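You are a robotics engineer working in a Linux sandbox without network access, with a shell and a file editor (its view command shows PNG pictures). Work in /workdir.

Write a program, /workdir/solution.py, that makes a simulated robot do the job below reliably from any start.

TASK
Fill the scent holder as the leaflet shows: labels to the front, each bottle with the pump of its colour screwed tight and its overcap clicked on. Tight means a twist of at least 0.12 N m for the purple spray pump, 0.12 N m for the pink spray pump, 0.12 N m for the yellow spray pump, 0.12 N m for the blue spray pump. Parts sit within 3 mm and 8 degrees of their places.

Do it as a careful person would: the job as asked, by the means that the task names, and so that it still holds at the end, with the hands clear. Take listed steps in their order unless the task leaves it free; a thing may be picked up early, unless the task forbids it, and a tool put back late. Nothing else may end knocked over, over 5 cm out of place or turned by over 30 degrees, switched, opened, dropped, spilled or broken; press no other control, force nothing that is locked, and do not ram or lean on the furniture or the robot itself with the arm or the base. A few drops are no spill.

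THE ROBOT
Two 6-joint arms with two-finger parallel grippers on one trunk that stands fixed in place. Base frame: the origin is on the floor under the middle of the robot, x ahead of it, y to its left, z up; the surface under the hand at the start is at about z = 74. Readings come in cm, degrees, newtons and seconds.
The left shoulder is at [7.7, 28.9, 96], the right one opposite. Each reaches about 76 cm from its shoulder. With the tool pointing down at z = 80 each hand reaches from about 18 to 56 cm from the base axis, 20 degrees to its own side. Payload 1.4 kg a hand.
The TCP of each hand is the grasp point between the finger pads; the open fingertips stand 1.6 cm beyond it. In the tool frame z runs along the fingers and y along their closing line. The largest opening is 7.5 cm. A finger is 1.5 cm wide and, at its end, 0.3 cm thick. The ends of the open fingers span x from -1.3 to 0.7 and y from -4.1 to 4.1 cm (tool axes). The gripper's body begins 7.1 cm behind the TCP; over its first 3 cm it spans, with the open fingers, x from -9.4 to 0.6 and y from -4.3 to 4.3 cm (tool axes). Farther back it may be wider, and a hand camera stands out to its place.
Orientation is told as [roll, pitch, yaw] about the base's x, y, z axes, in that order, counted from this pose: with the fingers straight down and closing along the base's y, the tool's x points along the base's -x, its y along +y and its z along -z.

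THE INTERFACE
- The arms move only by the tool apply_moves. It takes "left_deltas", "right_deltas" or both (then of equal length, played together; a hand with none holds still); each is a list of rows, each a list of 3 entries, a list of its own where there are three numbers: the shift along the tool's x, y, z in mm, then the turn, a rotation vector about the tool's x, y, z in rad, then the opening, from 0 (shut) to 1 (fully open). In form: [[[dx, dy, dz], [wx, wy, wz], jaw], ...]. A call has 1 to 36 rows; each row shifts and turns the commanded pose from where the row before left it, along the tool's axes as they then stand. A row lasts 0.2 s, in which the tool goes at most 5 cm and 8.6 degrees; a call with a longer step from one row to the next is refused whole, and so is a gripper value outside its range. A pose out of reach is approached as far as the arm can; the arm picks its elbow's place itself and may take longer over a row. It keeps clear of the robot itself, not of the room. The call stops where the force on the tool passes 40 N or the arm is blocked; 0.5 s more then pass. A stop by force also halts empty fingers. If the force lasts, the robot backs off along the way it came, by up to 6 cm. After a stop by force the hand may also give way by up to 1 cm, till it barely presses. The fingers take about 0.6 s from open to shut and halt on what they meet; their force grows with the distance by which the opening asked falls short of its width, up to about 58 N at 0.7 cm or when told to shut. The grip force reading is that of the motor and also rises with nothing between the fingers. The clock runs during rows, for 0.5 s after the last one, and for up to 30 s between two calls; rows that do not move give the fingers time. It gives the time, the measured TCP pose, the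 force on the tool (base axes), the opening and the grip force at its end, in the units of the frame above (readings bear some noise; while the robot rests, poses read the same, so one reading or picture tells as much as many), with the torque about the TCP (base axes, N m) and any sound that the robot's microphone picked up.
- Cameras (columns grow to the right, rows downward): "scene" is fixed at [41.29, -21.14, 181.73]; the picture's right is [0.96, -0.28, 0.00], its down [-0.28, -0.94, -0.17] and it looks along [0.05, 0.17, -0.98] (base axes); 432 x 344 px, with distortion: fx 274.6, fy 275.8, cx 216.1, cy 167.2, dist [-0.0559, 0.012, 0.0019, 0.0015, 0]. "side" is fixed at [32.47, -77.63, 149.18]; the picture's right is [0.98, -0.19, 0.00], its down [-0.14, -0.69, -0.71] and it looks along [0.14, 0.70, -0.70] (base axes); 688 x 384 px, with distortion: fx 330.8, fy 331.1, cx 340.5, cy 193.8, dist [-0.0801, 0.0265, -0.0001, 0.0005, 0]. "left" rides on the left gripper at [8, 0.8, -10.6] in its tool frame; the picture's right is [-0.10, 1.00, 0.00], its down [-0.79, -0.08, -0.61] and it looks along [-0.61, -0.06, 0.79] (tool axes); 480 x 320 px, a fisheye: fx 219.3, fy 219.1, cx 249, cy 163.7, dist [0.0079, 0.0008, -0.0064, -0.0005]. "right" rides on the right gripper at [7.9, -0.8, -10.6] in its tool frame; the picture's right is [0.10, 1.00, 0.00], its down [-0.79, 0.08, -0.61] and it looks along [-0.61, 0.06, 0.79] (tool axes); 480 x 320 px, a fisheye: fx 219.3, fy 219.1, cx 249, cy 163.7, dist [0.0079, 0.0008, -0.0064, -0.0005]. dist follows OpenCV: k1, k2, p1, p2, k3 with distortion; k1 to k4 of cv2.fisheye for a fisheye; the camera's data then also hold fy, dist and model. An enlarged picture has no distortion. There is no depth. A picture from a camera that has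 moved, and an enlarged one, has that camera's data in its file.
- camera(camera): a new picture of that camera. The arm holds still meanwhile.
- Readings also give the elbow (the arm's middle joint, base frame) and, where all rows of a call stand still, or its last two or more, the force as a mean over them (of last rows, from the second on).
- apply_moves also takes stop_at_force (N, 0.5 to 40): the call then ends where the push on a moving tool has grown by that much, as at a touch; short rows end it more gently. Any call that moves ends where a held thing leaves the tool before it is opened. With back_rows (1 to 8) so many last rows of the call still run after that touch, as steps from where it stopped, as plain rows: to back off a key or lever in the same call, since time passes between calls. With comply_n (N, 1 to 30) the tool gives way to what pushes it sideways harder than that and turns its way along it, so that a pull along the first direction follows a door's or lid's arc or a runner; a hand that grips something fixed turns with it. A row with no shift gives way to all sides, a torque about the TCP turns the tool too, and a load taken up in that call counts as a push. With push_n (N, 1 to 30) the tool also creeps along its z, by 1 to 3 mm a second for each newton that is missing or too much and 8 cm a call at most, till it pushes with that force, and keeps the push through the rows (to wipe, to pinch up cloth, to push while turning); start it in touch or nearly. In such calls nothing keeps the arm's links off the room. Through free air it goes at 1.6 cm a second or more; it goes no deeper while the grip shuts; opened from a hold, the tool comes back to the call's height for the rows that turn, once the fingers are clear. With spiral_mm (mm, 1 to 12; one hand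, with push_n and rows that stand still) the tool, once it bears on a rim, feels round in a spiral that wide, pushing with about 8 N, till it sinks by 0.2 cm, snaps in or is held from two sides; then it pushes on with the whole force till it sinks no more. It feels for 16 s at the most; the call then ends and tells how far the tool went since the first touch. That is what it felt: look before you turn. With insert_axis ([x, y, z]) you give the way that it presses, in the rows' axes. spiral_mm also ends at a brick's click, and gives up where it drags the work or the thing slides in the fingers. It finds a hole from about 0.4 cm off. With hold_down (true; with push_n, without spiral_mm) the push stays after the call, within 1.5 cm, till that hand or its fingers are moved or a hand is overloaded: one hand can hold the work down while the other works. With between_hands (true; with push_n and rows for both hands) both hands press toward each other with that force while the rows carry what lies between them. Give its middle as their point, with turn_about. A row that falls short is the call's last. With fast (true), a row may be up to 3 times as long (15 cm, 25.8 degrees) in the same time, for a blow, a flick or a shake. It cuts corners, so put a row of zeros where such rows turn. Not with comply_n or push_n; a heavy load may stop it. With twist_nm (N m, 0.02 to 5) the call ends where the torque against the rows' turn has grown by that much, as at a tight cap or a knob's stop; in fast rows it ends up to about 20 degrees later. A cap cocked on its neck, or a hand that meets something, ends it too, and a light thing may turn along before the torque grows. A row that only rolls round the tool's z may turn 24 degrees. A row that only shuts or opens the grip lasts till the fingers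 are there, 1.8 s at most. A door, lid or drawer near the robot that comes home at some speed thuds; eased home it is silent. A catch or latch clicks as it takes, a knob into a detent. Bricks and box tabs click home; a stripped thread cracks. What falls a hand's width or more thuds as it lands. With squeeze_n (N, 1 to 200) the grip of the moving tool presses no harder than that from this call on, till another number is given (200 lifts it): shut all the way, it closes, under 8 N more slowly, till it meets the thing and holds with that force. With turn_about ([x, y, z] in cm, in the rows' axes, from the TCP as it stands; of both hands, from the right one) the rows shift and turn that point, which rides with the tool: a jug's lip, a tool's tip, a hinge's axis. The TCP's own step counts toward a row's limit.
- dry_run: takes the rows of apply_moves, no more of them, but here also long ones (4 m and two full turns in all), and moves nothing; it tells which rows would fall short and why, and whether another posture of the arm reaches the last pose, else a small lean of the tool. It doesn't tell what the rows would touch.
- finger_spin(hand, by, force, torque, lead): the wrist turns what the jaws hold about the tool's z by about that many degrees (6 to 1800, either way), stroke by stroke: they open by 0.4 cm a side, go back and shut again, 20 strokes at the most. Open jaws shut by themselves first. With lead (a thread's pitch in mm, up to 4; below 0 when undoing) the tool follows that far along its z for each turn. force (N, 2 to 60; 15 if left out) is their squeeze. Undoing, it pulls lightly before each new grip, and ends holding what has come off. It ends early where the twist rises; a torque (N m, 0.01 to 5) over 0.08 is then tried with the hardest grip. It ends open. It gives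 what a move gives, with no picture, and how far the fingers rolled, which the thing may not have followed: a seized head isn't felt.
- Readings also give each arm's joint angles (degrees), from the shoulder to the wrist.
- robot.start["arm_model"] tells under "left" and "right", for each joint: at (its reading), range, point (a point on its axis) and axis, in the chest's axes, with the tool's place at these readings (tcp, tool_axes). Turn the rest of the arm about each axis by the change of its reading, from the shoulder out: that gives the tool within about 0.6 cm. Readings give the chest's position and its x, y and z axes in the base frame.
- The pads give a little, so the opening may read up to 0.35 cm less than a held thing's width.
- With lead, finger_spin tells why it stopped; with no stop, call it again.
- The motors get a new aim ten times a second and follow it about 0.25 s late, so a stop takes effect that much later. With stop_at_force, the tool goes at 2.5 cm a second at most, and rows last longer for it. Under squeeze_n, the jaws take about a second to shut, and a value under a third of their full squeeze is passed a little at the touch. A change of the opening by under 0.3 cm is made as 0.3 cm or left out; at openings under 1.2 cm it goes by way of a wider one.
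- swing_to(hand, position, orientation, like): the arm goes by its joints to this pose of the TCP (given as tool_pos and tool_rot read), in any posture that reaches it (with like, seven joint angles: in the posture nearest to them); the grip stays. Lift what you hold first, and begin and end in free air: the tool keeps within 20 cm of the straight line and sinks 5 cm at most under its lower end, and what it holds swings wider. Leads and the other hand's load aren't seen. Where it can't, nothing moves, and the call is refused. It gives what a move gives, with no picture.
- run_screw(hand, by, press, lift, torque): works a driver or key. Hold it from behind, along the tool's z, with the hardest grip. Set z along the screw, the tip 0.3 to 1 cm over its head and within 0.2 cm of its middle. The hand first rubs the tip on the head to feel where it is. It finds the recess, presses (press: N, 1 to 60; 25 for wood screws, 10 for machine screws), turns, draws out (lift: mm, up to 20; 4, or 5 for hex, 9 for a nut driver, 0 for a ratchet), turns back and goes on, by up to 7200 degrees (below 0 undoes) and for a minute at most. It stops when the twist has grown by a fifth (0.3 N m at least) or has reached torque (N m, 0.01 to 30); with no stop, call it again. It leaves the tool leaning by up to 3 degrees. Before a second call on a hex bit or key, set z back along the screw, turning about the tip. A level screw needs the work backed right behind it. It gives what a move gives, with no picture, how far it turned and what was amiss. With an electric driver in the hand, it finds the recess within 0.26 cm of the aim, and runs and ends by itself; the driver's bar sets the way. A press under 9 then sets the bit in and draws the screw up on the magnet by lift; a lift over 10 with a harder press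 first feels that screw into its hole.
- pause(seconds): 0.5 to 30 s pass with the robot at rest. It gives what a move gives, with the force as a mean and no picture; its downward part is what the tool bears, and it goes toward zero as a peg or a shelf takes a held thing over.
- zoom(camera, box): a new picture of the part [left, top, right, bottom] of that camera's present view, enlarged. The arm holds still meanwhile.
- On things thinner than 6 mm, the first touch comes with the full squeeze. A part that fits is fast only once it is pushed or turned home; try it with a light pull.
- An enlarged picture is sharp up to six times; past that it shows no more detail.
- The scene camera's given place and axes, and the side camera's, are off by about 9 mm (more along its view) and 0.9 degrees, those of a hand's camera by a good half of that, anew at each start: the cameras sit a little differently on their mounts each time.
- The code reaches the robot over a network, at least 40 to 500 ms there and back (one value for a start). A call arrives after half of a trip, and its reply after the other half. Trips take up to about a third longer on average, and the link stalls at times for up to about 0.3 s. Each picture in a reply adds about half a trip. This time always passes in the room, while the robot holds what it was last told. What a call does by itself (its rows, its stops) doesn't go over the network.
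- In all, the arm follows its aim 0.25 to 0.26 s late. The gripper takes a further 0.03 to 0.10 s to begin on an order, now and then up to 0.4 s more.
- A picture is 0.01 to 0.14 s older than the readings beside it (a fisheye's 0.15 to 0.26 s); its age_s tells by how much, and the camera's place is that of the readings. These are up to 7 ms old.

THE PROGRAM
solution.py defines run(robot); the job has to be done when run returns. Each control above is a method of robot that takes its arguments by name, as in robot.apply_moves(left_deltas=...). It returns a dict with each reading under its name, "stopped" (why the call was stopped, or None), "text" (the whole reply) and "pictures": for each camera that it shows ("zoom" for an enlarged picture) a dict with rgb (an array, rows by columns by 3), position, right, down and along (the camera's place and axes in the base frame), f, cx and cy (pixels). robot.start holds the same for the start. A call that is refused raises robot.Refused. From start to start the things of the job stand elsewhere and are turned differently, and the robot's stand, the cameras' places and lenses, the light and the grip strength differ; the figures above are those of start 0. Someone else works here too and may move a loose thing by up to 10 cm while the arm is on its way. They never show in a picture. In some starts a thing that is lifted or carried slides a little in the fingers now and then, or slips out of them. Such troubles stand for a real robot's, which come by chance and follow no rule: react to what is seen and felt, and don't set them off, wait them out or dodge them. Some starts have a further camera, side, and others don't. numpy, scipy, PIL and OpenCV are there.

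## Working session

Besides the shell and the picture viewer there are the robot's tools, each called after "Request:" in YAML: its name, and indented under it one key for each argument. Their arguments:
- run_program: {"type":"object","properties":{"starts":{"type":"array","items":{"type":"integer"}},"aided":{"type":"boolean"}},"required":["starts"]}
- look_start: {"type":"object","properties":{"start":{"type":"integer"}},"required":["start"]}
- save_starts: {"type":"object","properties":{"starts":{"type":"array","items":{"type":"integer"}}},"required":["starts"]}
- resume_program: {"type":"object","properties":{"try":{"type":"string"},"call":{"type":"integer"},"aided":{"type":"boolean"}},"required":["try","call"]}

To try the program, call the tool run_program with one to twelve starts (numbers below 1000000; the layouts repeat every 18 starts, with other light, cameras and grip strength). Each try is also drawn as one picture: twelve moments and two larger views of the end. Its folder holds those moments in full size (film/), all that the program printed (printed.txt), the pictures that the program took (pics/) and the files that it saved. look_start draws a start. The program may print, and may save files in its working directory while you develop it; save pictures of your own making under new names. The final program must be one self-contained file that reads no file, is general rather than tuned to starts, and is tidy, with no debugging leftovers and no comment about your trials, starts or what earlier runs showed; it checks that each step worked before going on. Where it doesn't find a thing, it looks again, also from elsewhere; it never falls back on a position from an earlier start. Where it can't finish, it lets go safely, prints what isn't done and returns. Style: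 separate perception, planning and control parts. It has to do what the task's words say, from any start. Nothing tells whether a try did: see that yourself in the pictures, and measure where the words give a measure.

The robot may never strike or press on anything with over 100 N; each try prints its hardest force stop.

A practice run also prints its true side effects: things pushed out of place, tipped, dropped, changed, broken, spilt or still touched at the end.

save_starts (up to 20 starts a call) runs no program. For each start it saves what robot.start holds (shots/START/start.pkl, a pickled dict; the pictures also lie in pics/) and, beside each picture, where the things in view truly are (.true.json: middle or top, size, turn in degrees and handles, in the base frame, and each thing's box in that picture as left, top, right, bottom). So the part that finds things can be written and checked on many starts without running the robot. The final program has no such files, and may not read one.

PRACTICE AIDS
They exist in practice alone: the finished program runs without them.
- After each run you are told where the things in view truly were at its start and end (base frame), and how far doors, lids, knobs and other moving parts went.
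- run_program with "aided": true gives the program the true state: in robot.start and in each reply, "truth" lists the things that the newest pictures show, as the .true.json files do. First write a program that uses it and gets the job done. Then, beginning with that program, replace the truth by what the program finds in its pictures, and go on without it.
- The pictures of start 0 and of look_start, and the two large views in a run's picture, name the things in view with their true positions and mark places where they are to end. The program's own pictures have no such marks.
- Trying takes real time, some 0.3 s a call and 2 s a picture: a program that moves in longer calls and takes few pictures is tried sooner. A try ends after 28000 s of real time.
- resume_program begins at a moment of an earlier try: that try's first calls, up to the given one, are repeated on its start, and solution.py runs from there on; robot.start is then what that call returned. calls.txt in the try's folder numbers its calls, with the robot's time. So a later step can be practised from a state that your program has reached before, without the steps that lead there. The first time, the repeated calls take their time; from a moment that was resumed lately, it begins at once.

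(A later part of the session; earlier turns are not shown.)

Request:
run_program:
  starts: [72,76,80,83,86,89,85,73,79,81,87,88]

```text
start 72: the program ran to its end; ended at 3111 s after 1343 calls; force stops 0; side effects: none; picture: runs/044_start72/film.png
truly, at the start (base frame, cm): purple scent bottle middle [50.6, 32.9, 78.9], turned -104.0 degrees; pink scent bottle middle [60.2, 10.0, 78.9], turned 167.0 degrees; yellow scent bottle middle [38.8, 13.2, 78.9], turned 13.0 degrees; blue scent bottle middle [51.0, 22.4, 78.9], turned -112.0 degrees; purple spray pump middle [54.6, -47.0, 80.0], turned -98.0 degrees; purple overcap middle [53.9, -28.9, 75.5], turned -115.0 degrees; pink spray pump middle [56.2, -35.9, 80.0], turned -98.0 degrees; pink overcap middle [40.7, -48.0, 75.5], turned 159.0 degrees; yellow spray pump middle [53.8, -52.5, 80.0], turned -98.0 degrees; yellow overcap middle [58.9, -21.9, 75.5], turned 32.0 degrees; blue spray pump middle [55.4, -41.4, 80.0], turned -98.0 degrees; blue overcap middle [35.3, -35.9, 75.5], turned -120.0 degrees; pump stand middle [55.0, -44.2, 77.7], turned -98.0 degrees
truly, at the end (base frame, cm): purple scent bottle middle [48.0, 4.8, 79.7], turned -93.0 degrees; pink scent bottle middle [48.0, -2.4, 79.7], turned -92.0 degrees; yellow scent bottle middle [48.0, -9.6, 79.7], turned -93.0 degrees; blue scent bottle middle [48.0, -16.8, 79.7], turned -91.0 degrees; purple spray pump middle [48.0, 4.8, 81.9], turned 17.0 degrees; purple overcap middle [48.0, 4.8, 86.4], turned 17.0 degrees; pink spray pump middle [48.0, -2.4, 81.9], turned -99.0 degrees; pink overcap middle [48.0, -2.4, 86.4], turned -162.0 degrees; yellow spray pump middle [48.0, -9.6, 81.9], turned -73.0 degrees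; yellow overcap middle [48.0, -9.6, 86.4], turned 30.0 degrees; blue spray pump middle [48.0, -16.8, 81.9], turned -61.0 degrees; blue overcap middle [48.0, -16.8, 86.4], turned -2.0 degrees; pump stand middle [55.0, -44.2, 77.7], turned -98.0 degrees
The holder is filled.

start 76: the program ran to its end; ended at 2420 s after 1263 calls; force stops 0; side effects: none; picture: runs/044_start76/film.png
truly, at the start (base frame, cm): purple scent bottle middle [61.7, 31.0, 78.9], turned -95.0 degrees; pink scent bottle middle [38.5, 21.3, 78.9], turned -119.0 degrees; yellow scent bottle middle [43.0, 29.0, 78.9], turned -120.0 degrees; blue scent bottle middle [49.5, 20.9, 78.9], turned -133.0 degrees; purple spray pump middle [55.6, -37.8, 80.0], turned -78.0 degrees; purple overcap middle [38.8, -33.7, 75.5], turned -99.0 degrees; pink spray pump middle [53.3, -26.8, 80.0], turned -78.0 degrees; pink overcap middle [32.9, -44.6, 75.5], turned -79.0 degrees; yellow spray pump middle [56.7, -43.3, 80.0], turned -78.0 degrees; yellow overcap middle [37.9, -26.7, 75.5], turned -127.0 degrees; blue spray pump middle [54.5, -32.3, 80.0], turned -78.0 degrees; blue overcap middle [32.8, -32.9, 75.5], turned 121.0 degrees; pump stand middle [55.0, -35.1, 77.7], turned -78.0 degrees
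truly, at the end (base frame, cm): purple scent bottle middle [48.0, 9.8, 79.7], turned -91.0 degrees; pink scent bottle middle [48.0, 2.6, 79.7], turned -92.0 degrees; yellow scent bottle middle [48.0, -4.6, 79.7], turned -93.0 degrees; blue scent bottle middle [48.0, -11.8, 79.7], turned -93.0 degrees; purple spray pump middle [48.0, 9.8, 81.9], turned -65.0 degrees; purple overcap middle [48.0, 9.8, 86.4], turned -125.0 degrees; pink spray pump middle [48.0, 2.6, 81.9], turned -59.0 degrees; pink overcap middle [48.0, 2.6, 86.4], turned 67.0 degrees; yellow spray pump middle [48.0, -4.6, 81.9], turned -71.0 degrees; yellow overcap middle [48.0, -4.6, 86.4], turned 153.0 degrees; blue spray pump middle [48.0, -11.8, 81.9], turned -61.0 degrees; blue overcap middle [48.0, -11.8, 86.4], turned -115.0 degrees; pump stand middle [55.0, -35.0, 77.7], turned -78.0 degrees
The holder is filled.

start 80: the program ran to its end; ended at 2888 s after 1385 calls; force stops 0; side effects: none; picture: runs/044_start80/film.png
truly, at the start (base frame, cm): purple scent bottle middle [70.0, 25.6, 78.9], turned -102.0 degrees; pink scent bottle middle [50.8, 30.3, 78.9], turned 113.0 degrees; yellow scent bottle middle [33.6, 27.3, 78.9], turned -45.0 degrees; blue scent bottle middle [60.5, 16.3, 78.9], turned 102.0 degrees; purple spray pump middle [54.2, -33.7, 80.0], turned -104.0 degrees; purple overcap middle [37.0, -23.3, 75.5], turned -125.0 degrees; pink spray pump middle [56.9, -22.9, 80.0], turned -104.0 degrees; pink overcap middle [33.5, -32.5, 75.5], turned -102.0 degrees; yellow spray pump middle [52.8, -39.2, 80.0], turned -104.0 degrees; yellow overcap middle [42.2, -6.7, 75.5], turned -52.0 degrees; blue spray pump middle [55.5, -28.3, 80.0],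 turned -104.0 degrees; blue overcap middle [39.4, -31.1, 75.5], turned -5.0 degrees; pump stand middle [54.8, -31.0, 77.7], turned -104.0 degrees
truly, at the end (base frame, cm): purple scent bottle middle [48.0, 14.8, 79.7], turned -93.0 degrees; pink scent bottle middle [48.0, 7.6, 79.7], turned -93.0 degrees; yellow scent bottle middle [48.0, 0.4, 79.7], turned -92.0 degrees; blue scent bottle middle [48.0, -6.8, 79.7], turned -93.0 degrees; purple spray pump middle [48.0, 14.8, 81.9], turned -29.0 degrees; purple overcap middle [48.0, 14.8, 86.4], turned -46.0 degrees; pink spray pump middle [48.0, 7.6, 81.9], turned -126.0 degrees; pink overcap middle [48.0, 7.6, 86.4], turned -155.0 degrees; yellow spray pump middle [48.0, 0.4, 81.9], turned -96.0 degrees; yellow overcap middle [48.0, 0.4, 86.4], turned -140.0 degrees; blue spray pump middle [48.0, -6.8, 81.9], turned -92.0 degrees; blue overcap middle [48.0, -6.8, 86.4], turned -32.0 degrees; pump stand middle [54.8, -31.0, 77.7], turned -104.0 degrees
The holder is filled.

start 83: the program ran to its end; ended at 2209 s after 1247 calls; force stops 0; side effects: none; picture: runs/044_start83/film.png
truly, at the start (base frame, cm): purple scent bottle middle [57.5, 30.6, 78.9], turned -103.0 degrees; pink scent bottle middle [58.5, 9.6, 78.9], turned -101.0 degrees; yellow scent bottle middle [42.6, 24.9, 78.9], turned -42.0 degrees; blue scent bottle middle [52.4, 17.1, 78.9], turned -83.0 degrees; purple spray pump middle [55.6, -43.2, 80.0], turned -107.0 degrees; purple overcap middle [32.8, -26.3, 75.5], turned -98.0 degrees; pink spray pump middle [58.8, -32.5, 80.0], turned -107.0 degrees; pink overcap middle [31.4, -43.1, 75.5], turned -109.0 degrees; yellow spray pump middle [54.0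, -48.6, 80.0], turned -107.0 degrees; yellow overcap middle [45.2, -34.9, 75.5], turned -76.0 degrees; blue spray pump middle [57.2, -37.9, 80.0], turned -107.0 degrees; blue overcap middle [38.8, -37.0, 75.5], turned 61.0 degrees; pump stand middle [56.4, -40.5, 77.7], turned -107.0 degrees
truly, at the end (base frame, cm): purple scent bottle middle [48.0, 4.8, 79.7], turned -93.0 degrees; pink scent bottle middle [48.0, -2.4, 79.7], turned -93.0 degrees; yellow scent bottle middle [48.0, -9.6, 79.7], turned -92.0 degrees; blue scent bottle middle [48.0, -16.8, 79.7], turned -92.0 degrees; purple spray pump middle [48.0, 4.8, 81.9], turned -30.0 degrees; purple overcap middle [48.0, 4.8, 86.4], turned -152.0 degrees; pink spray pump middle [48.0, -2.4, 81.9], turned -60.0 degrees; pink overcap middle [48.0, -2.4, 86.4], turned -133.0 degrees; yellow spray pump middle [48.0, -9.6, 81.9], turned -88.0 degrees; yellow overcap middle [48.0, -9.6, 86.4], turned -71.0 degrees; blue spray pump middle [48.0, -16.8, 81.9], turned -89.0 degrees; blue overcap middle [48.0, -16.8, 86.4], turned 0.0 degrees; pump stand middle [56.4, -40.5, 77.7], turned -107.0 degrees
The holder is filled.

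start 86: the program ran to its end; ended at 2641 s after 1359 calls; force stops 0; side effects: none; picture: runs/044_start86/film.png
truly, at the start (base frame, cm): purple scent bottle middle [70.0, 31.2, 78.9], turned -53.0 degrees; pink scent bottle middle [37.7, 24.5, 78.9], turned -4.0 degrees; yellow scent bottle middle [57.6, 44.3, 78.9], turned -101.0 degrees; blue scent bottle middle [48.3, 39.3, 78.9], turned -127.0 degrees; purple spray pump middle [54.9, -24.5, 80.0], turned -123.0 degrees; purple overcap middle [44.6, -18.4, 75.5], turned -70.0 degrees; pink spray pump middle [61.0, -15.0, 80.0], turned -123.0 degrees; pink overcap middle [32.2, -30.5, 75.5], turned -77.0 degrees; yellow spray pump middle [51.9, -29.2, 80.0], turned -123.0 degrees; yellow overcap middle [40.0, -8.3, 75.5], turned 116.0 degrees; blue spray pump middle [58.0, -19.8, 80.0], turned -123.0 degrees; blue overcap middle [31.8, -17.7, 75.5], turned -54.0 degrees; pump stand middle [56.4, -22.1, 77.7], turned -123.0 degrees
truly, at the end (base frame, cm): purple scent bottle middle [48.0, 19.8, 79.7], turned -93.0 degrees; pink scent bottle middle [48.0, 12.6, 79.7], turned -90.0 degrees; yellow scent bottle middle [48.0, 5.4, 79.7], turned -93.0 degrees; blue scent bottle middle [47.9, -1.9, 79.7], turned -91.0 degrees; purple spray pump middle [48.0, 19.8, 81.9], turned -38.0 degrees; purple overcap middle [48.0, 19.8, 86.4], turned 5.0 degrees; pink spray pump middle [48.0, 12.6, 81.9], turned -46.0 degrees; pink overcap middle [48.0, 12.6, 86.4], turned 20.0 degrees; yellow spray pump middle [48.0, 5.4, 81.9], turned -53.0 degrees; yellow overcap middle [48.0, 5.4, 86.4], turned 59.0 degrees; blue spray pump middle [47.9, -1.9, 81.9], turned -103.0 degrees; blue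 overcap middle [47.9, -1.9, 86.4], turned -136.0 degrees
The holder is filled.

start 89: the program ran to its end; ended at 2727 s after 1264 calls; force stops 0; side effects: none; picture: runs/044_start89/film.png
truly, at the start (base frame, cm): purple scent bottle middle [58.3, 25.6, 78.9], turned -98.0 degrees; pink scent bottle middle [34.6, 15.0, 78.9], turned -109.0 degrees; yellow scent bottle middle [40.2, 25.8, 78.9], turned -33.0 degrees; blue scent bottle middle [46.1, 11.5, 78.9], turned -103.0 degrees; purple spray pump middle [56.0, -45.9, 80.0], turned -92.0 degrees; purple overcap middle [39.4, -31.7, 75.5], turned -93.0 degrees; pink spray pump middle [56.4, -34.7, 80.0], turned -92.0 degrees; pink overcap middle [40.4, -42.1, 75.5], turned 76.0 degrees; yellow spray pump middle [55.8, -51.5, 80.0], turned -92.0 degrees; yellow overcap middle [49.8, -37.3, 75.5], turned -93.0 degrees; blue spray pump middle [56.2, -40.3, 80.0], turned -92.0 degrees; blue overcap middle [32.0, -39.9, 75.5], turned -84.0 degrees; pump stand middle [56.1, -43.1, 77.7], turned -92.0 degrees
truly, at the end (base frame, cm): purple scent bottle middle [48.0, -0.2, 79.7], turned -93.0 degrees; pink scent bottle middle [48.0, -7.4, 79.7], turned -93.0 degrees; yellow scent bottle middle [48.0, -14.6, 79.7], turned -93.0 degrees; blue scent bottle middle [48.0, -21.8, 79.7], turned -93.0 degrees; purple spray pump middle [48.0, -0.2, 81.9], turned -25.0 degrees; purple overcap middle [48.0, -0.2, 86.4], turned -161.0 degrees; pink spray pump middle [48.0, -7.4, 81.9], turned -57.0 degrees; pink overcap middle [48.0, -7.4, 86.4], turned 110.0 degrees; yellow spray pump middle [48.0, -14.6, 81.9], turned -88.0 degrees; yellow overcap middle [48.0, -14.6, 86.4], turned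 7.0 degrees; blue spray pump middle [48.0, -21.8, 81.9], turned -74.0 degrees; blue overcap middle [48.0, -21.8, 86.4], turned 40.0 degrees; pump stand middle [55.7, -43.1, 77.7], turned -93.0 degrees
The holder is filled.

start 85: the program ran to its end; ended at 2684 s after 1365 calls; force stops 0; side effects: none; picture: runs/044_start85/film.png
truly, at the start (base frame, cm): purple scent bottle middle [58.0, 30.5, 78.9], turned 61.0 degrees; pink scent bottle middle [37.4, 11.0, 78.9], turned -71.0 degrees; yellow scent bottle middle [35.6, 26.2, 78.9], turned 161.0 degrees; blue scent bottle middle [45.9, 16.0, 78.9], turned -73.0 degrees; purple spray pump middle [54.2, -46.8, 80.0], turned -99.0 degrees; purple overcap middle [32.8, -34.4, 75.5], turned -94.0 degrees; pink spray pump middle [56.0, -35.7, 80.0], turned -99.0 degrees; pink overcap middle [39.8, -48.3, 75.5], turned 84.0 degrees; yellow spray pump middle [53.4, -52.3, 80.0], turned -99.0 degrees; yellow overcap middle [50.9, -25.9, 75.5], turned -111.0 degrees; blue spray pump middle [55.1, -41.3, 80.0], turned -99.0 degrees; blue overcap middle [34.9, -43.8, 75.5], turned -92.0 degrees; pump stand middle [54.7, -44.0, 77.7], turned -99.0 degrees
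truly, at the end (base frame, cm): purple scent bottle middle [48.0, 4.7, 79.7], turned -92.0 degrees; pink scent bottle middle [48.0, -2.4, 79.7], turned -92.0 degrees; yellow scent bottle middle [48.0, -9.6, 79.7], turned -93.0 degrees; blue scent bottle middle [48.0, -16.8, 79.7], turned -93.0 degrees; purple spray pump middle [48.0, 4.7, 81.9], turned -35.0 degrees; purple overcap middle [48.0, 4.7, 86.4], turned 18.0 degrees; pink spray pump middle [48.0, -2.4, 81.9], turned -61.0 degrees; pink overcap middle [48.0, -2.4, 86.4], turned 101.0 degrees; yellow spray pump middle [48.0, -9.6, 81.9], turned -100.0 degrees; yellow overcap middle [48.0, -9.6, 86.4], turned -83.0 degrees; blue spray pump middle [48.0, -16.8, 81.9], turned -102.0 degrees; blue overcap middle [48.0, -16.8, 86.4], turned -152.0 degrees; pump stand middle [54.7, -44.0, 77.7], turned -99.0 degrees
The holder is filled.

start 73: the program ran to its end; ended at 2450 s after 1291 calls; force stops 0; side effects: none; picture: runs/044_start73/film.png
truly, at the start (base frame, cm): purple scent bottle middle [66.8, 29.3, 78.9], turned -93.0 degrees; pink scent bottle middle [40.2, 13.3, 78.9], turned -84.0 degrees; yellow scent bottle middle [40.2, 26.4, 78.9], turned -107.0 degrees; blue scent bottle middle [47.2, 16.7, 78.9], turned -72.0 degrees; purple spray pump middle [57.4, -42.5, 80.0], turned -71.0 degrees; purple overcap middle [39.3, -38.2, 75.5], turned -68.0 degrees; pink spray pump middle [53.8, -31.9, 80.0], turned -71.0 degrees; pink overcap middle [34.2, -41.7, 75.5], turned -66.0 degrees; yellow spray pump middle [59.2, -47.8, 80.0], turned -71.0 degrees; yellow overcap middle [43.5, -31.0, 75.5], turned 150.0 degrees; blue spray pump middle [55.6, -37.2, 80.0],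 turned -71.0 degrees; blue overcap middle [41.7, -44.2, 75.5], turned -90.0 degrees; pump stand middle [56.5, -39.8, 77.7], turned -71.0 degrees
truly, at the end (base frame, cm): purple scent bottle middle [48.0, 4.8, 79.7], turned -92.0 degrees; pink scent bottle middle [48.0, -2.4, 79.7], turned -92.0 degrees; yellow scent bottle middle [48.0, -9.6, 79.7], turned -92.0 degrees; blue scent bottle middle [48.0, -16.8, 79.7], turned -93.0 degrees; purple spray pump middle [48.0, 4.8, 81.9], turned -100.0 degrees; purple overcap middle [48.0, 4.8, 86.4], turned 58.0 degrees; pink spray pump middle [48.0, -2.4, 81.9], turned 16.0 degrees; pink overcap middle [48.0, -2.4, 86.4], turned -93.0 degrees; yellow spray pump middle [48.0, -9.6, 81.9], turned -97.0 degrees; yellow overcap middle [48.0, -9.6, 86.4], turned 175.0 degrees; blue spray pump middle [48.0, -16.8, 81.9], turned -64.0 degrees; blue overcap middle [48.0, -16.8, 86.4], turned -72.0 degrees; pump stand middle [56.5, -39.8, 77.7], turned -71.0 degrees
The holder is filled.

start 79: the program ran to its end; ended at 2703 s after 1320 calls; force stops 0; side effects: none; picture: runs/044_start79/film.png
truly, at the start (base frame, cm): purple scent bottle middle [62.0, 29.2, 78.9], turned -67.0 degrees; pink scent bottle middle [33.8, 14.1, 78.9], turned 148.0 degrees; yellow scent bottle middle [51.4, 29.1, 78.9], turned -20.0 degrees; blue scent bottle middle [51.7, 21.2, 78.9], turned 110.0 degrees; purple spray pump middle [52.8, -36.0, 80.0], turned -97.0 degrees; purple overcap middle [33.9, -17.8, 75.5], turned -65.0 degrees; pink spray pump middle [54.1, -24.9, 80.0], turned -97.0 degrees; pink overcap middle [38.9, -35.9, 75.5], turned -63.0 degrees; yellow spray pump middle [52.1, -41.6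, 80.0], turned -97.0 degrees; yellow overcap middle [38.3, -23.9, 75.5], turned -83.0 degrees; blue spray pump middle [53.4, -30.5, 80.0], turned -97.0 degrees; blue overcap middle [43.4, -41.7, 75.5], turned -103.0 degrees; pump stand middle [53.1, -33.3, 77.7], turned -97.0 degrees
truly, at the end (base frame, cm): purple scent bottle middle [48.0, 9.8, 79.7], turned -93.0 degrees; pink scent bottle middle [48.0, 2.6, 79.7], turned -93.0 degrees; yellow scent bottle middle [48.0, -4.6, 79.7], turned -93.0 degrees; blue scent bottle middle [48.0, -11.8, 79.7], turned -92.0 degrees; purple spray pump middle [48.0, 9.8, 81.9], turned 11.0 degrees; purple overcap middle [48.0, 9.8, 86.4], turned 24.0 degrees; pink spray pump middle [48.0, 2.6, 81.9], turned -151.0 degrees; pink overcap middle [48.0, 2.6, 86.4], turned -82.0 degrees; yellow spray pump middle [48.0, -4.6, 81.9], turned -28.0 degrees; yellow overcap middle [48.0, -4.6, 86.4], turned -177.0 degrees; blue spray pump middle [48.0, -11.8, 81.9], turned -75.0 degrees; blue overcap middle [48.0, -11.8, 86.4], turned -88.0 degrees; pump stand middle [53.1, -33.3, 77.7], turned -97.0 degrees
The holder is filled.

start 81: the program ran to its end; ended at 2901 s after 1505 calls; force stops 0; side effects: none; picture: runs/044_start81/film.png
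truly, at the start (base frame, cm): purple scent bottle middle [65.6, 39.1, 78.9], turned -52.0 degrees; pink scent bottle middle [57.4, 17.8, 78.9], turned -133.0 degrees; yellow scent bottle middle [45.2, 37.0, 78.9], turned 56.0 degrees; blue scent bottle middle [48.8, 29.7, 78.9], turned 17.0 degrees; purple spray pump middle [63.7, -31.5, 80.0], turned -53.0 degrees; purple overcap middle [38.8, -13.5, 75.5], turned -74.0 degrees; pink spray pump middle [56.9, -22.6, 80.0], turned -53.0 degrees; pink overcap middle [47.4, -37.9, 75.5], turned 115.0 degrees; yellow spray pump middle [67.2, -36.0, 80.0], turned -53.0 degrees; yellow overcap middle [41.1, -21.1, 75.5], turned 146.0 degrees; blue spray pump middle [60.3, -27.1, 80.0], turned -53.0 degrees; blue overcap middle [47.7, -22.8, 75.5], turned -85.0 degrees; pump stand middle [62.0, -29.3, 77.7], turned -53.0 degrees; leaflet middle [72.2, 6.7, 87.3], turned -92.0 degrees
truly, at the end (base frame, cm): purple scent bottle middle [48.0, 14.8, 79.7], turned -92.0 degrees; pink scent bottle middle [48.0, 7.6, 79.7], turned -91.0 degrees; yellow scent bottle middle [48.0, 0.4, 79.7], turned -93.0 degrees; blue scent bottle middle [48.0, -6.8, 79.7], turned -93.0 degrees; purple spray pump middle [48.0, 14.8, 81.9], turned -26.0 degrees; purple overcap middle [48.0, 14.8, 86.4], turned -88.0 degrees; pink spray pump middle [48.0, 7.6, 81.9], turned 20.0 degrees; pink overcap middle [48.0, 7.6, 86.4], turned 153.0 degrees; yellow spray pump middle [48.0, 0.4, 81.9], turned -74.0 degrees; yellow overcap middle [48.0, 0.4, 86.4], turned 95.0 degrees; blue spray pump middle [48.0, -6.8, 81.9], turned -50.0 degrees; blue overcap middle [48.0, -6.8, 86.4], turned -49.0 degrees
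The holder is filled.

start 87: the program ran to its end; ended at 2722 s after 1504 calls; force stops 0; side effects: none; picture: runs/044_start87/film.png
truly, at the start (base frame, cm): purple scent bottle middle [55.1, 22.8, 78.9], turned -52.0 degrees; pink scent bottle middle [35.5, 1.5, 78.9], turned 80.0 degrees; yellow scent bottle middle [42.5, 20.7, 78.9], turned -93.0 degrees; blue scent bottle middle [56.7, 0.9, 78.9], turned -112.0 degrees; purple spray pump middle [55.5, -41.4, 80.0], turned -114.0 degrees; purple overcap middle [34.6, -41.1, 75.5], turned -66.0 degrees; pink spray pump middle [60.0, -31.2, 80.0], turned -114.0 degrees; pink overcap middle [53.8, -53.5, 75.5], turned -63.0 degrees; yellow spray pump middle [53.2, -46.5, 80.0], turned -114.0 degrees; yellow overcap middle [38.9, -29.5, 75.5], turned -87.0 degrees; blue spray pump middle [57.7, -36.3, 80.0], turned -114.0 degrees; blue overcap middle [39.9, -44.0, 75.5], turned 146.0 degrees; pump stand middle [56.6, -38.8, 77.7], turned -114.0 degrees
truly, at the end (base frame, cm): purple scent bottle middle [48.0, -0.2, 79.7], turned -92.0 degrees; pink scent bottle middle [48.0, -7.4, 79.7], turned -93.0 degrees; yellow scent bottle middle [48.0, -14.6, 79.7], turned -93.0 degrees; blue scent bottle middle [48.0, -21.8, 79.7], turned -92.0 degrees; purple spray pump middle [48.0, -0.2, 81.9], turned -98.0 degrees; purple overcap middle [48.0, -0.2, 86.4], turned -116.0 degrees; pink spray pump middle [48.0, -7.4, 81.9], turned -90.0 degrees; pink overcap middle [48.0, -7.4, 86.4], turned -159.0 degrees; yellow spray pump middle [48.0, -14.6, 81.9], turned -65.0 degrees; yellow overcap middle [48.0, -14.6, 86.4], turned -71.0 degrees; blue spray pump middle [48.0, -21.8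, 81.9], turned -89.0 degrees; blue overcap middle [48.0, -21.8, 86.4], turned 146.0 degrees; pump stand middle [56.5, -38.8, 77.7], turned -113.0 degrees
The holder is filled.

start 88: the program ran to its end; ended at 2907 s after 1434 calls; force stops 0; side effects: none; picture: runs/044_start88/film.png
truly, at the start (base frame, cm): purple scent bottle middle [65.2, 30.7, 78.9], turned -62.0 degrees; pink scent bottle middle [33.4, 29.9, 78.9], turned -123.0 degrees; yellow scent bottle middle [50.9, 41.1, 78.9], turned -71.0 degrees; blue scent bottle middle [51.6, 32.3, 78.9], turned -169.0 degrees; purple spray pump middle [55.5, -35.1, 80.0], turned -115.0 degrees; purple overcap middle [40.7, -14.9, 75.5], turned -99.0 degrees; pink spray pump middle [60.3, -25.0, 80.0], turned -115.0 degrees; pink overcap middle [35.0, -33.1, 75.5], turned -96.0 degrees; yellow spray pump middle [53.2, -40.2, 80.0], turned -115.0 degrees; yellow overcap middle [55.9, -8.6, 75.5], turned -65.0 degrees; blue spray pump middle [57.9, -30.1, 80.0], turned -115.0 degrees; blue overcap middle [41.1, -24.3, 75.5], turned -85.0 degrees; pump stand middle [56.7, -32.6, 77.7], turned -115.0 degrees; leaflet middle [74.6, 3.6, 87.3], turned -76.0 degrees
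truly, at the end (base frame, cm): purple scent bottle middle [48.0, 14.8, 79.7], turned -93.0 degrees; pink scent bottle middle [48.0, 7.6, 79.7], turned -93.0 degrees; yellow scent bottle middle [48.0, 0.4, 79.7], turned -93.0 degrees; blue scent bottle middle [48.0, -6.8, 79.7], turned -93.0 degrees; purple spray pump middle [48.0, 14.8, 81.9], turned -46.0 degrees; purple overcap middle [48.0, 14.8, 86.4], turned -19.0 degrees; pink spray pump middle [48.0, 7.6, 81.9], turned -49.0 degrees; pink overcap middle [48.0, 7.6, 86.4], turned -144.0 degrees; yellow spray pump middle [48.0, 0.4, 81.9], turned -71.0 degrees; yellow overcap middle [48.0, 0.4, 86.4], turned -145.0 degrees; blue spray pump middle [48.0, -6.8, 81.9], turned -96.0 degrees; blue overcap middle [48.0, -6.8, 86.4], turned -67.0 degrees
The holder is filled.
```

```bash
cd /workdir; grep -E "SETBACK|STOP|EXC|FAILED" runs/044_*/log.txt | head -40; ls runs | tail -14; cat dev/build.py
```

```text
runs/044_start73/log.txt:[320 625s] SETBACK the purple pump is not where it was ['install', 'carry', 'pick', 'locate']
runs/044_start80/log.txt:[59 125s] SETBACK no hand can bring the purple bottle to its place ['work', 'install', 'carry', 'transfer']
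runs/044_start80/log.txt:[60 133s] FAILED purple bottle ['no hand can bring the purple bottle to its place']
runs/044_start80/log.txt:[80 182s] STOP stopped in row 7 (left hand): the held thing left the tool; the commanded pose is now the measured one
runs/044_start80/log.txt:[80 182s] SETBACK the left arm was stopped: stopped in row 7 (left hand): the held thing left the tool; the commanded pose is now the measured one ['move', 'follow', 'follow_joints', 'send']
runs/044_start83/log.txt:[1147 2050s] SETBACK the blue cap is not where it was ['install', 'carry', 'pick', 'locate']
runs/044_start88/log.txt:[324 623s] SETBACK a pose is out of the right arm's reach ['recover', 'put_away', 'travel', 'follow']
runs/044_start88/log.txt:[1106 2279s] SETBACK the purple cap is not where it was ['install', 'carry', 'pick', 'locate']
runs/044_start89/log.txt:[957 2153s] SETBACK the purple cap is not where it was ['install', 'carry', 'pick', 'locate']
043_start69
043_start70
044_start72
044_start73
044_start76
044_start79
044_start80
044_start81
044_start83
044_start85
044_start86
044_start87
044_start88
044_start89
import glob,sys,subprocess
src=''.join(open(f).read() for f in sorted(glob.glob('/workdir/dev/src/[1-9]_*.py')))
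for extra in sys.argv[1:]:
    if ':' in extra:
        r,t=extra.split(':'); f=sorted(glob.glob(f'/workdir/runs/{r}*/ck_*{t}*.b64'))[0]; n=int(f.split('ck_')[1][:4]); print(f.split('/')[-2],n)
        src+='\nCK=(%r,%d)\n'%(open(f).read(),n)
    else: src+='\n\n'+open('/workdir/dev/'+extra).read()
open('/workdir/solution.py','w').write(src)
subprocess.run('cd /workdir && python3 -c "import solution"',shell=True)
```

```bash
cd /workdir/dev && python3 build.py && wc /workdir/solution.py && python3 -m py_compile /workdir/solution.py && grep -nE "open\(|pickle|truth|imwrite|debug|DEBUG|print\(|import " /workdir/solution.py
```

```text
  2492  13787 120448 /workdir/solution.py
8:import itertools
9:from collections import namedtuple
10:from contextlib import suppress
11:from functools import cached_property, lru_cache
13:import cv2
14:import numpy as np
15:from scipy.ndimage import maximum_filter1d
16:from scipy.optimize import least_squares
17:from scipy.spatial import ConvexHull
18:from scipy.spatial.transform import Rotation
2486:        print(f"Stopped: {trouble}.")
2490:        print(f"Not done: the {part}" + (f" ({part.troubles[-1]})." if part.troubles else "."))
2492:        print("The holder is filled.")
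```

```bash
cd /workdir; sed -n 1,110p runs/044_start80/log.txt | cut -c1-220; ls runs/044_start80
```

```text
[11 3s]     fit wood 0.80 xyz [48.16  4.15 73.97] yaw 0.7 lean 0.0
[11 3s]     fit wood 0.44 xyz [48.14  5.58 73.99] yaw 0.7 lean 0.0
[11 3s]     fit print 0.81 xyz [67.65 -4.08 74.07] yaw -6.3 lean 0.4
[11 3s]     fit wood 0.93 xyz [ 55.37 -30.64  73.99] yaw 76.6 lean 0.1
[11 3s]     fit purple 0.54 xyz [70.23 26.05 74.  ] yaw 1.9 lean 0.0
[11 3s]     fit purple 0.95 xyz [69.71 25.73 74.  ] yaw -10.1 lean 0.0
[11 3s]     fit pink 0.96 xyz [50.62 30.23 74.  ] yaw 28.2 lean 0.0
[11 3s]     fit yellow 0.80 xyz [33.63 27.13 74.  ] yaw 48.1 lean 0.0
[11 3s]     fit yellow 0.94 xyz [33.61 27.07 74.  ] yaw 46.2 lean 0.0
[11 3s]     fit blue 0.96 xyz [60.38 16.5  74.  ] yaw 13.3 lean 0.0
[11 3s]     fit purple 0.68 xyz [ 55.14 -33.43  81.39] yaw 76.0 lean 0.1
[11 3s]     fit pink 0.87 xyz [ 57.33 -22.38  81.38] yaw 73.9 lean 0.2
[11 3s]     fit yellow 0.91 xyz [ 53.5  -38.68  81.39] yaw 76.7 lean 0.2
[11 3s]     fit blue 0.91 xyz [ 56.05 -27.83  81.39] yaw 75.6 lean 0.2
[11 3s]     fit purple 0.90 xyz [ 37.63 -23.    74.  ] yaw -0.9 lean 0.0
[11 3s]     fit pink 0.47 xyz [ 34.51 -32.61  74.  ] yaw -0.4 lean 0.0
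[11 3s]     fit pink 0.91 xyz [ 34.15 -32.22  74.  ] yaw 0.5 lean 0.0
[11 3s]     fit yellow 0.90 xyz [42.58 -6.51 74.  ] yaw -0.1 lean 0.0
[11 3s]     fit blue 0.91 xyz [ 40.05 -30.76  74.  ] yaw 1.4 lean 0.0
[11 3s] SURVEY ['holder', 'leaflet', 'stand', 'purple bottle', 'pink bottle', 'yellow bottle', 'blue bottle', 'purple pump', 'pink pump', 'yellow pump', 'blue pump', 'purple cap', 'pink cap', 'yellow cap', 'blue cap'] mi
[11 3s] calibrate
[12 3s]     search wood 0.90 xyz [48.42  4.19 73.09] yaw 0.4 lean 1.3
[12 3s]     fit wood 0.86 xyz [48.44  4.19 73.05] yaw 0.4 lean 1.4
[12 3s] go left xyz [36.7 10.4 95.1] head -32 lean 20
[14 17s]     search wood 0.76 xyz [48.97  2.14 74.88] yaw -2.4 lean 3.0
[14 17s]     fit wood 0.82 xyz [48.98  2.14 74.88] yaw -2.3 lean 3.2
[20 24s] go left xyz [41.   5.  93.5] head 12 lean 10
[22 28s]     search wood 0.87 xyz [47.97  3.75 73.89] yaw 0.4 lean 0.8
[22 28s]     fit wood 0.83 xyz [47.97  3.75 73.89] yaw 0.5 lean 0.9
[22 28s] go left xyz [37.3 -1.3 85.2] head -7 lean 40
[24 33s]     search wood 0.88 xyz [47.55  3.51 74.43] yaw 0.9 lean 1.0
[24 33s]     fit wood 0.84 xyz [47.54  3.51 74.44] yaw 0.8 lean 1.0
[24 33s] go left xyz [34.4 10.4 91.1] head -32 lean 30
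[26 37s]     search wood 0.96 xyz [47.29  3.92 73.94] yaw 0.7 lean 0.6
[26 37s]     fit wood 0.96 xyz [47.29  3.92 73.94] yaw 0.6 lean 0.6
[26 37s] go left xyz [41.6 16.8 87.5] head -62 lean 30
[28 42s]     search wood 0.89 xyz [47.21  3.83 73.87] yaw 0.4 lean 0.6
[28 42s]     fit wood 0.85 xyz [47.21  3.83 73.87] yaw 0.4 lean 0.6
[28 42s] go left xyz [44.   7.3 89.3] head -62 lean 10
[30 46s]     search wood 0.92 xyz [47.22  3.58 73.96] yaw 0.2 lean 0.4
[30 46s]     fit wood 0.86 xyz [47.22  3.58 73.96] yaw 0.2 lean 0.4
[30 46s] go left xyz [42.5  1.2 86.1] head -31 lean 20
[32 50s]     search wood 0.82 xyz [47.19  3.66 73.98] yaw 0.4 lean 0.6
[32 50s]     fit wood 0.79 xyz [47.19  3.66 73.98] yaw 0.4 lean 0.6
[32 50s] go left xyz [19. 50. 97.] head 58 lean 0
[34 61s] go right xyz [36.8 -3.7 95.2] head 39 lean 20
[37 70s]     search wood 0.84 xyz [48.83  4.87 74.61] yaw -6.1 lean 3.1
[37 70s]     fit wood 0.83 xyz [48.83  4.88 74.61] yaw -6.1 lean 3.2
[43 77s] go right xyz [37.2  1.3 91.7] head -4 lean 20
[45 82s]     search wood 0.84 xyz [47.07  4.37 74.17] yaw -0.0 lean 0.8
[45 82s]     fit wood 0.81 xyz [47.07  4.37 74.17] yaw -0.0 lean 0.8
[45 82s] go right xyz [37.   7.1 85. ] head 13 lean 40
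[47 87s]     search wood 0.88 xyz [46.7   4.38 74.36] yaw -0.4 lean 1.3
[47 87s]     fit wood 0.85 xyz [46.7   4.38 74.37] yaw -0.3 lean 1.3
[47 87s] go right xyz [33.9 -6.3 88.3] head 39 lean 40
[49 92s]     search wood 0.95 xyz [47.13  3.54 74.05] yaw -0.4 lean 0.5
[49 92s]     fit wood 0.94 xyz [47.13  3.53 74.05] yaw -0.4 lean 0.5
[49 92s] go right xyz [43.3 -9.9 87.4] head 70 lean 30
[51 97s]     search wood 0.89 xyz [46.98  3.48 73.72] yaw -0.0 lean 0.7
[51 97s]     fit wood 0.85 xyz [46.98  3.47 73.72] yaw -0.0 lean 0.7
[51 97s] go right xyz [44.2 -2.3 88.1] head 69 lean 20
[53 100s]     search wood 0.87 xyz [46.9   3.74 73.77] yaw 0.2 lean 0.6
[53 100s]     fit wood 0.80 xyz [46.9   3.74 73.78] yaw 0.2 lean 0.6
[53 100s] go right xyz [43.   5.4 85.9] head 38 lean 20
[55 105s]     search wood 0.85 xyz [46.95  3.82 73.84] yaw 0.1 lean 0.7
[55 105s]     fit wood 0.85 xyz [46.95  3.82 73.84] yaw 0.1 lean 0.7
[55 105s] holder xyz [47.06  3.64 74.  ] yaw 0.2 lean 0.0
[55 105s] leaflet xyz [66.74 -4.85 74.07] yaw -6.3 lean 0.4
[55 105s] stand xyz [ 54.09 -31.45  73.99] yaw 76.6 lean 0.1
[55 105s] purple bottle xyz [68.91 25.19 74.  ] yaw -10.1 lean 0.0
[55 105s] pink bottle xyz [49.78 29.9  74.  ] yaw 28.2 lean 0.0
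[55 105s] yellow bottle xyz [32.64 26.89 74.  ] yaw 46.2 lean 0.0
[55 105s] blue bottle xyz [59.48 15.98 74.  ] yaw 13.3 lean 0.0
[55 105s] purple pump xyz [ 53.88 -34.27  81.39] yaw 76.0 lean 0.1
[55 105s] pink pump xyz [ 56.17 -23.15  81.38] yaw 73.9 lean 0.2
[55 105s] yellow pump xyz [ 52.19 -39.55  81.39] yaw 76.7 lean 0.2
[55 105s] blue pump xyz [ 54.84 -28.62  81.39] yaw 75.6 lean 0.2
[55 105s] purple cap xyz [ 36.28 -23.63  74.  ] yaw -0.9 lean 0.0
[55 105s] pink cap xyz [ 32.71 -32.91  74.  ] yaw 0.5 lean 0.0
[55 105s] yellow cap xyz [41.39 -7.04 74.  ] yaw -0.1 lean 0.0
[55 105s] blue cap xyz [ 38.66 -31.47  74.  ] yaw 1.4 lean 0.0
[55 105s] CHECKPOINT cal
[55 105s] INSTALL purple bottle
[55 105s] inspect purple bottle
[55 105s] go right xyz [ 19. -50.  97.] head -58 lean 0
[57 117s] go left xyz [62.3 24.4 87.9] head -4 lean 30
[59 125s]     search purple 0.95 xyz [68.83 25.4  73.49] yaw -10.8 lean 0.4
[59 125s]     looks purple bottle [5. 0. 0. 0.] xyz [68.83 25.4  73.49] yaw -100.8 lean 0.4
[59 125s] SETBACK no hand can bring the purple bottle to its place ['work', 'install', 'carry', 'transfer']
[59 125s] let_go
[59 125s] withdraw left
[59 125s] go left xyz [19. 50. 97.] head 58 lean 0
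[60 133s] FAILED purple bottle ['no hand can bring the purple bottle to its place']
[60 133s] CHECKPOINT purplebottle
[60 133s] INSTALL pink bottle
[60 133s] inspect pink bottle
[60 133s] go left xyz [44.9 28.7 88.9] head -0 lean 20
[62 140s]     search pink 0.96 xyz [49.56 30.05 73.96] yaw 23.2 lean 0.4
[62 140s]     looks pink bottle [ 0.  0.  0. -5.] xyz [49.56 30.05 73.96] yaw 23.2 lean 0.4
[62 140s] go left xyz [47.  25.7 88.9] head 45 lean 20
[64 144s]     search pink 0.94 xyz [49.56 30.14 73.81] yaw 23.5 lean 0.5
[64 144s]     looks pink bottle [ 0.  0.  0. -8.] xyz [49.56 30.14 73.81] yaw 23.5 lean 0.5
[64 144s] go left xyz [45.2 32.7 88.9] head -45 lean 20
[66 149s]     search pink 0.96 xyz [49.57 30.18 73.93] yaw 23.1 lean 0.2
[66 149s]     looks pink bottle [ 0.  0. -5. -8.] xyz [49.57 30.18 73.93] yaw 23.1 lean 0.2
[66 149s] PLAN pink bottle xyz [49.57 30.18 74.  ] yaw 23.1 lean 0.0 left w4.2 h5.6 skew 0 xyz [49.5 30.1 80.5] head 23 lean 5 xyz [32.  0. 74.] yaw -90.0 lean 0.0
[66 149s] pick left pink bottle left
[66 149s] go left xyz [49.5 30.1 87.5] head 23 lean 5
[68 157s]     search pink 0.93 xyz [49.51 30.22 73.94] yaw 23.0 lean 0.4
[69 157s]     settle [-0.03 -0.29 -0.61] -> [-0.03 -0.29 -0.61] 0.35 in 0
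calls.txt
cases.pkl
ck_0055_cal.b64
ck_0060_purplebottle.b64
ck_0080_rec.b64
ck_0218_pinkbottle.b64
ck_0273_yellowbottle.b64
ck_0378_bluebottle.b64
ck_0378_rec.b64
ck_0440_purplebottle.b64
ck_0579_purplepump.b64
ck_0745_pinkpump.b64
ck_0916_yellowpump.b64
ck_1078_bluepump.b64
ck_1153_purplecap.b64
ck_1228_pinkcap.b64
ck_1304_yellowcap.b64
ck_1383_bluecap.b64
film
film.png
log.txt
o0012_001.jpg
o0012_002.jpg
o0014_003.jpg
o0014_004.jpg
o0022_005.jpg
o0022_006.jpg
o0024_007.jpg
o0024_008.jpg
o0026_009.jpg
o0026_010.jpg
o0028_011.jpg
o0028_012.jpg
o0030_013.jpg
o0030_014.jpg
o0032_015.jpg
o0032_016.jpg
o0037_017.jpg
o0037_018.jpg
o0045_019.jpg
o0045_020.jpg
o0047_021.jpg
o0047_022.jpg
o0049_023.jpg
o0049_024.jpg
o0051_025.jpg
o0051_026.jpg
o0053_027.jpg
o0053_028.jpg
o0055_029.jpg
o0055_030.jpg
o0059_031.jpg
o0062_032.jpg
o0064_033.jpg
o0066_034.jpg
o0068_035.jpg
o0071_036.jpg
o0075_037.jpg
o0094_038.jpg
o0094_039.jpg
o0094_040.jpg
o0094_041.jpg
o0094_042.jpg
o0094_043.jpg
o0094_044.jpg
o0096_045.jpg
o0098_046.jpg
o0102_047.jpg
o0107_048.jpg
o0115_049.jpg
o0117_050.jpg
o0134_051.jpg
o0136_052.jpg
o0139_053.jpg
o0142_054.jpg
o0148_055.jpg
o0150_056.jpg
o0152_057.jpg
o0153_058.jpg
o0159_059.jpg
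o0160_060.jpg
o0163_061.jpg
o0164_062.jpg
o0174_063.jpg
o0175_064.jpg
o0195_065.jpg
o0196_066.jpg
o0218_067.jpg
o0220_068.jpg
o0222_069.jpg
o0226_070.jpg
o0230_071.jpg
o0237_072.jpg
o0244_073.jpg
o0247_074.jpg
o0249_075.jpg
o0250_076.jpg
o0253_077.jpg
o0254_078.jpg
o0256_079.jpg
o0257_080.jpg
o0273_081.jpg
o0277_082.jpg
o0279_083.jpg
o0281_084.jpg
o0283_085.jpg
o0286_086.jpg
o0293_087.jpg
o0303_088.jpg
o0306_089.jpg
o0327_090.jpg
o0329_091.jpg
o0333_092.jpg
o0341_093.jpg
o0347_094.jpg
o0349_095.jpg
o0351_096.jpg
o0352_097.jpg
o0355_098.jpg
o0356_099.jpg
o0358_100.jpg
o0359_101.jpg
o0378_102.jpg
o0391_103.jpg
o0391_104.jpg
o0391_105.jpg
o0391_106.jpg
o0391_107.jpg
o0391_108.jpg
o0391_109.jpg
o0393_110.jpg
o0395_111.jpg
o0401_112.jpg
o0405_113.jpg
o0411_114.jpg
o0413_115.jpg
o0415_116.jpg
o0416_117.jpg
o0419_118.jpg
o0420_119.jpg
o0422_120.jpg
o0423_121.jpg
o0440_122.jpg
o0443_123.jpg
o0443_124.jpg
o0445_125.jpg
o0445_126.jpg
o0449_127.jpg
o0453_128.jpg
o0462_129.jpg
o0465_130.jpg
o0466_131.jpg
o0468_132.jpg
o0469_133.jpg
o0475_134.jpg
o0476_135.jpg
o0478_136.jpg
o0479_137.jpg
o0491_138.jpg
o0492_139.jpg
o0505_140.jpg
o0505_141.jpg
o0505_142.jpg
o0510_143.jpg
o0510_144.jpg
o0510_145.jpg
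o0525_146.jpg
o0525_147.jpg
o0525_148.jpg
o0527_149.jpg
o0527_150.jpg
o0527_151.jpg
o0545_152.jpg
o0545_153.jpg
o0545_154.jpg
o0547_155.jpg
o0547_156.jpg
o0547_157.jpg
o0564_158.jpg
o0564_159.jpg
o0564_160.jpg
o0566_161.jpg
o0566_162.jpg
o0566_163.jpg
o0577_164.jpg
o0577_165.jpg
o0577_166.jpg
o0584_167.jpg
o0586_168.jpg
o0590_169.jpg
o0596_170.jpg
o0608_171.jpg
o0610_172.jpg
o0611_173.jpg
o0614_174.jpg
o0615_175.jpg
o0632_176.jpg
o0633_177.jpg
o0639_178.jpg
o0640_179.jpg
o0643_180.jpg
o0644_181.jpg
o0661_182.jpg
o0661_183.jpg
o0661_184.jpg
o0665_185.jpg
o0665_186.jpg
o0665_187.jpg
o0679_188.jpg
o0679_189.jpg
o0679_190.jpg
o0681_191.jpg
o0681_192.jpg
o0681_193.jpg
o0695_194.jpg
o0695_195.jpg
o0695_196.jpg
o0697_197.jpg
o0697_198.jpg
o0697_199.jpg
o0712_200.jpg
o0712_201.jpg
o0712_202.jpg
o0714_203.jpg
o0714_204.jpg
o0714_205.jpg
o0728_206.jpg
o0728_207.jpg
o0728_208.jpg
o0730_209.jpg
o0730_210.jpg
o0730_211.jpg
o0742_212.jpg
o0742_213.jpg
o0742_214.jpg
o0749_215.jpg
o0751_216.jpg
o0756_217.jpg
o0763_218.jpg
o0775_219.jpg
o0777_220.jpg
o0778_221.jpg
o0780_222.jpg
o0781_223.jpg
o0787_224.jpg
o0788_225.jpg
o0790_226.jpg
o0791_227.jpg
o0796_228.jpg
o0797_229.jpg
o0821_230.jpg
o0821_231.jpg
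o0821_232.jpg
o0825_233.jpg
o0825_234.jpg
o0825_235.jpg
o0838_236.jpg
o0838_237.jpg
o0838_238.jpg
o0840_239.jpg
o0840_240.jpg
o0840_241.jpg
o0854_242.jpg
o0854_243.jpg
o0854_244.jpg
o0856_245.jpg
o0856_246.jpg
o0856_247.jpg
o0873_248.jpg
o0873_249.jpg
o0873_250.jpg
o0875_251.jpg
o0875_252.jpg
o0875_253.jpg
o0887_254.jpg
o0887_255.jpg
o0887_256.jpg
o0889_257.jpg
o0889_258.jpg
o0889_259.jpg
o0902_260.jpg
o0902_261.jpg
o0902_262.jpg
o0904_263.jpg
o0904_264.jpg
o0904_265.jpg
o0913_266.jpg
o0913_267.jpg
o0913_268.jpg
o0921_269.jpg
o0921_270.jpg
o0923_271.jpg
o0923_272.jpg
o0927_273.jpg
o0931_274.jpg
o0938_275.jpg
o0940_276.jpg
o0941_277.jpg
o0944_278.jpg
o0945_279.jpg
o0958_280.jpg
o0959_281.jpg
o0965_282.jpg
o0966_283.jpg
o0969_284.jpg
o0970_285.jpg
o0982_286.jpg
o0982_287.jpg
o0982_288.jpg
o0987_289.jpg
o0987_290.jpg
o0987_291.jpg
o1003_292.jpg
o1003_293.jpg
o1003_294.jpg
o1005_295.jpg
o1005_296.jpg
o1005_297.jpg
o1019_298.jpg
o1019_299.jpg
o1019_300.jpg
o1021_301.jpg
o1021_302.jpg
o1021_303.jpg
o1035_304.jpg
o1035_305.jpg
o1035_306.jpg
o1037_307.jpg
o1037_308.jpg
o1037_309.jpg
o1052_310.jpg
o1052_311.jpg
o1052_312.jpg
o1054_313.jpg
o1054_314.jpg
o1054_315.jpg
o1063_316.jpg
o1063_317.jpg
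o1063_318.jpg
o1065_319.jpg
o1065_320.jpg
o1065_321.jpg
o1075_322.jpg
o1075_323.jpg
o1075_324.jpg
o1081_325.jpg
o1085_326.jpg
o1089_327.jpg
o1095_328.jpg
o1103_329.jpg
o1106_330.jpg
o1107_331.jpg
o1110_332.jpg
o1111_333.jpg
o1117_334.jpg
o1118_335.jpg
o1120_336.jpg
o1121_337.jpg
o1134_338.jpg
o1134_339.jpg
o1134_340.jpg
o1153_341.jpg
o1153_342.jpg
o1153_343.jpg
o1156_344.jpg
o1158_345.jpg
o1161_346.jpg
o1171_347.jpg
o1176_348.jpg
o1178_349.jpg
o1179_350.jpg
o1183_351.jpg
o1184_352.jpg
o1190_353.jpg
o1191_354.jpg
o1193_355.jpg
o1194_356.jpg
o1212_357.jpg
o1212_358.jpg
o1212_359.jpg
o1228_360.jpg
o1228_361.jpg
o1228_362.jpg
o1233_363.jpg
o1238_364.jpg
o1242_365.jpg
o1248_366.jpg
o1254_367.jpg
o1256_368.jpg
o1257_369.jpg
o1260_370.jpg
o1261_371.jpg
o1268_372.jpg
o1269_373.jpg
o1273_374.jpg
o1274_375.jpg
o1287_376.jpg
o1287_377.jpg
o1287_378.jpg
o1304_379.jpg
o1304_380.jpg
o1304_381.jpg
o1308_382.jpg
o1310_383.jpg
o1314_384.jpg
o1318_385.jpg
o1327_386.jpg
o1329_387.jpg
o1330_388.jpg
o1333_389.jpg
o1334_390.jpg
o1339_391.jpg
o1340_392.jpg
o1343_393.jpg
o1344_394.jpg
o1363_395.jpg
o1363_396.jpg
o1363_397.jpg
o1383_398.jpg
o1383_399.jpg
o1383_400.jpg
pics
printed.txt
raw.pkl
solution.py
states.pkl
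```

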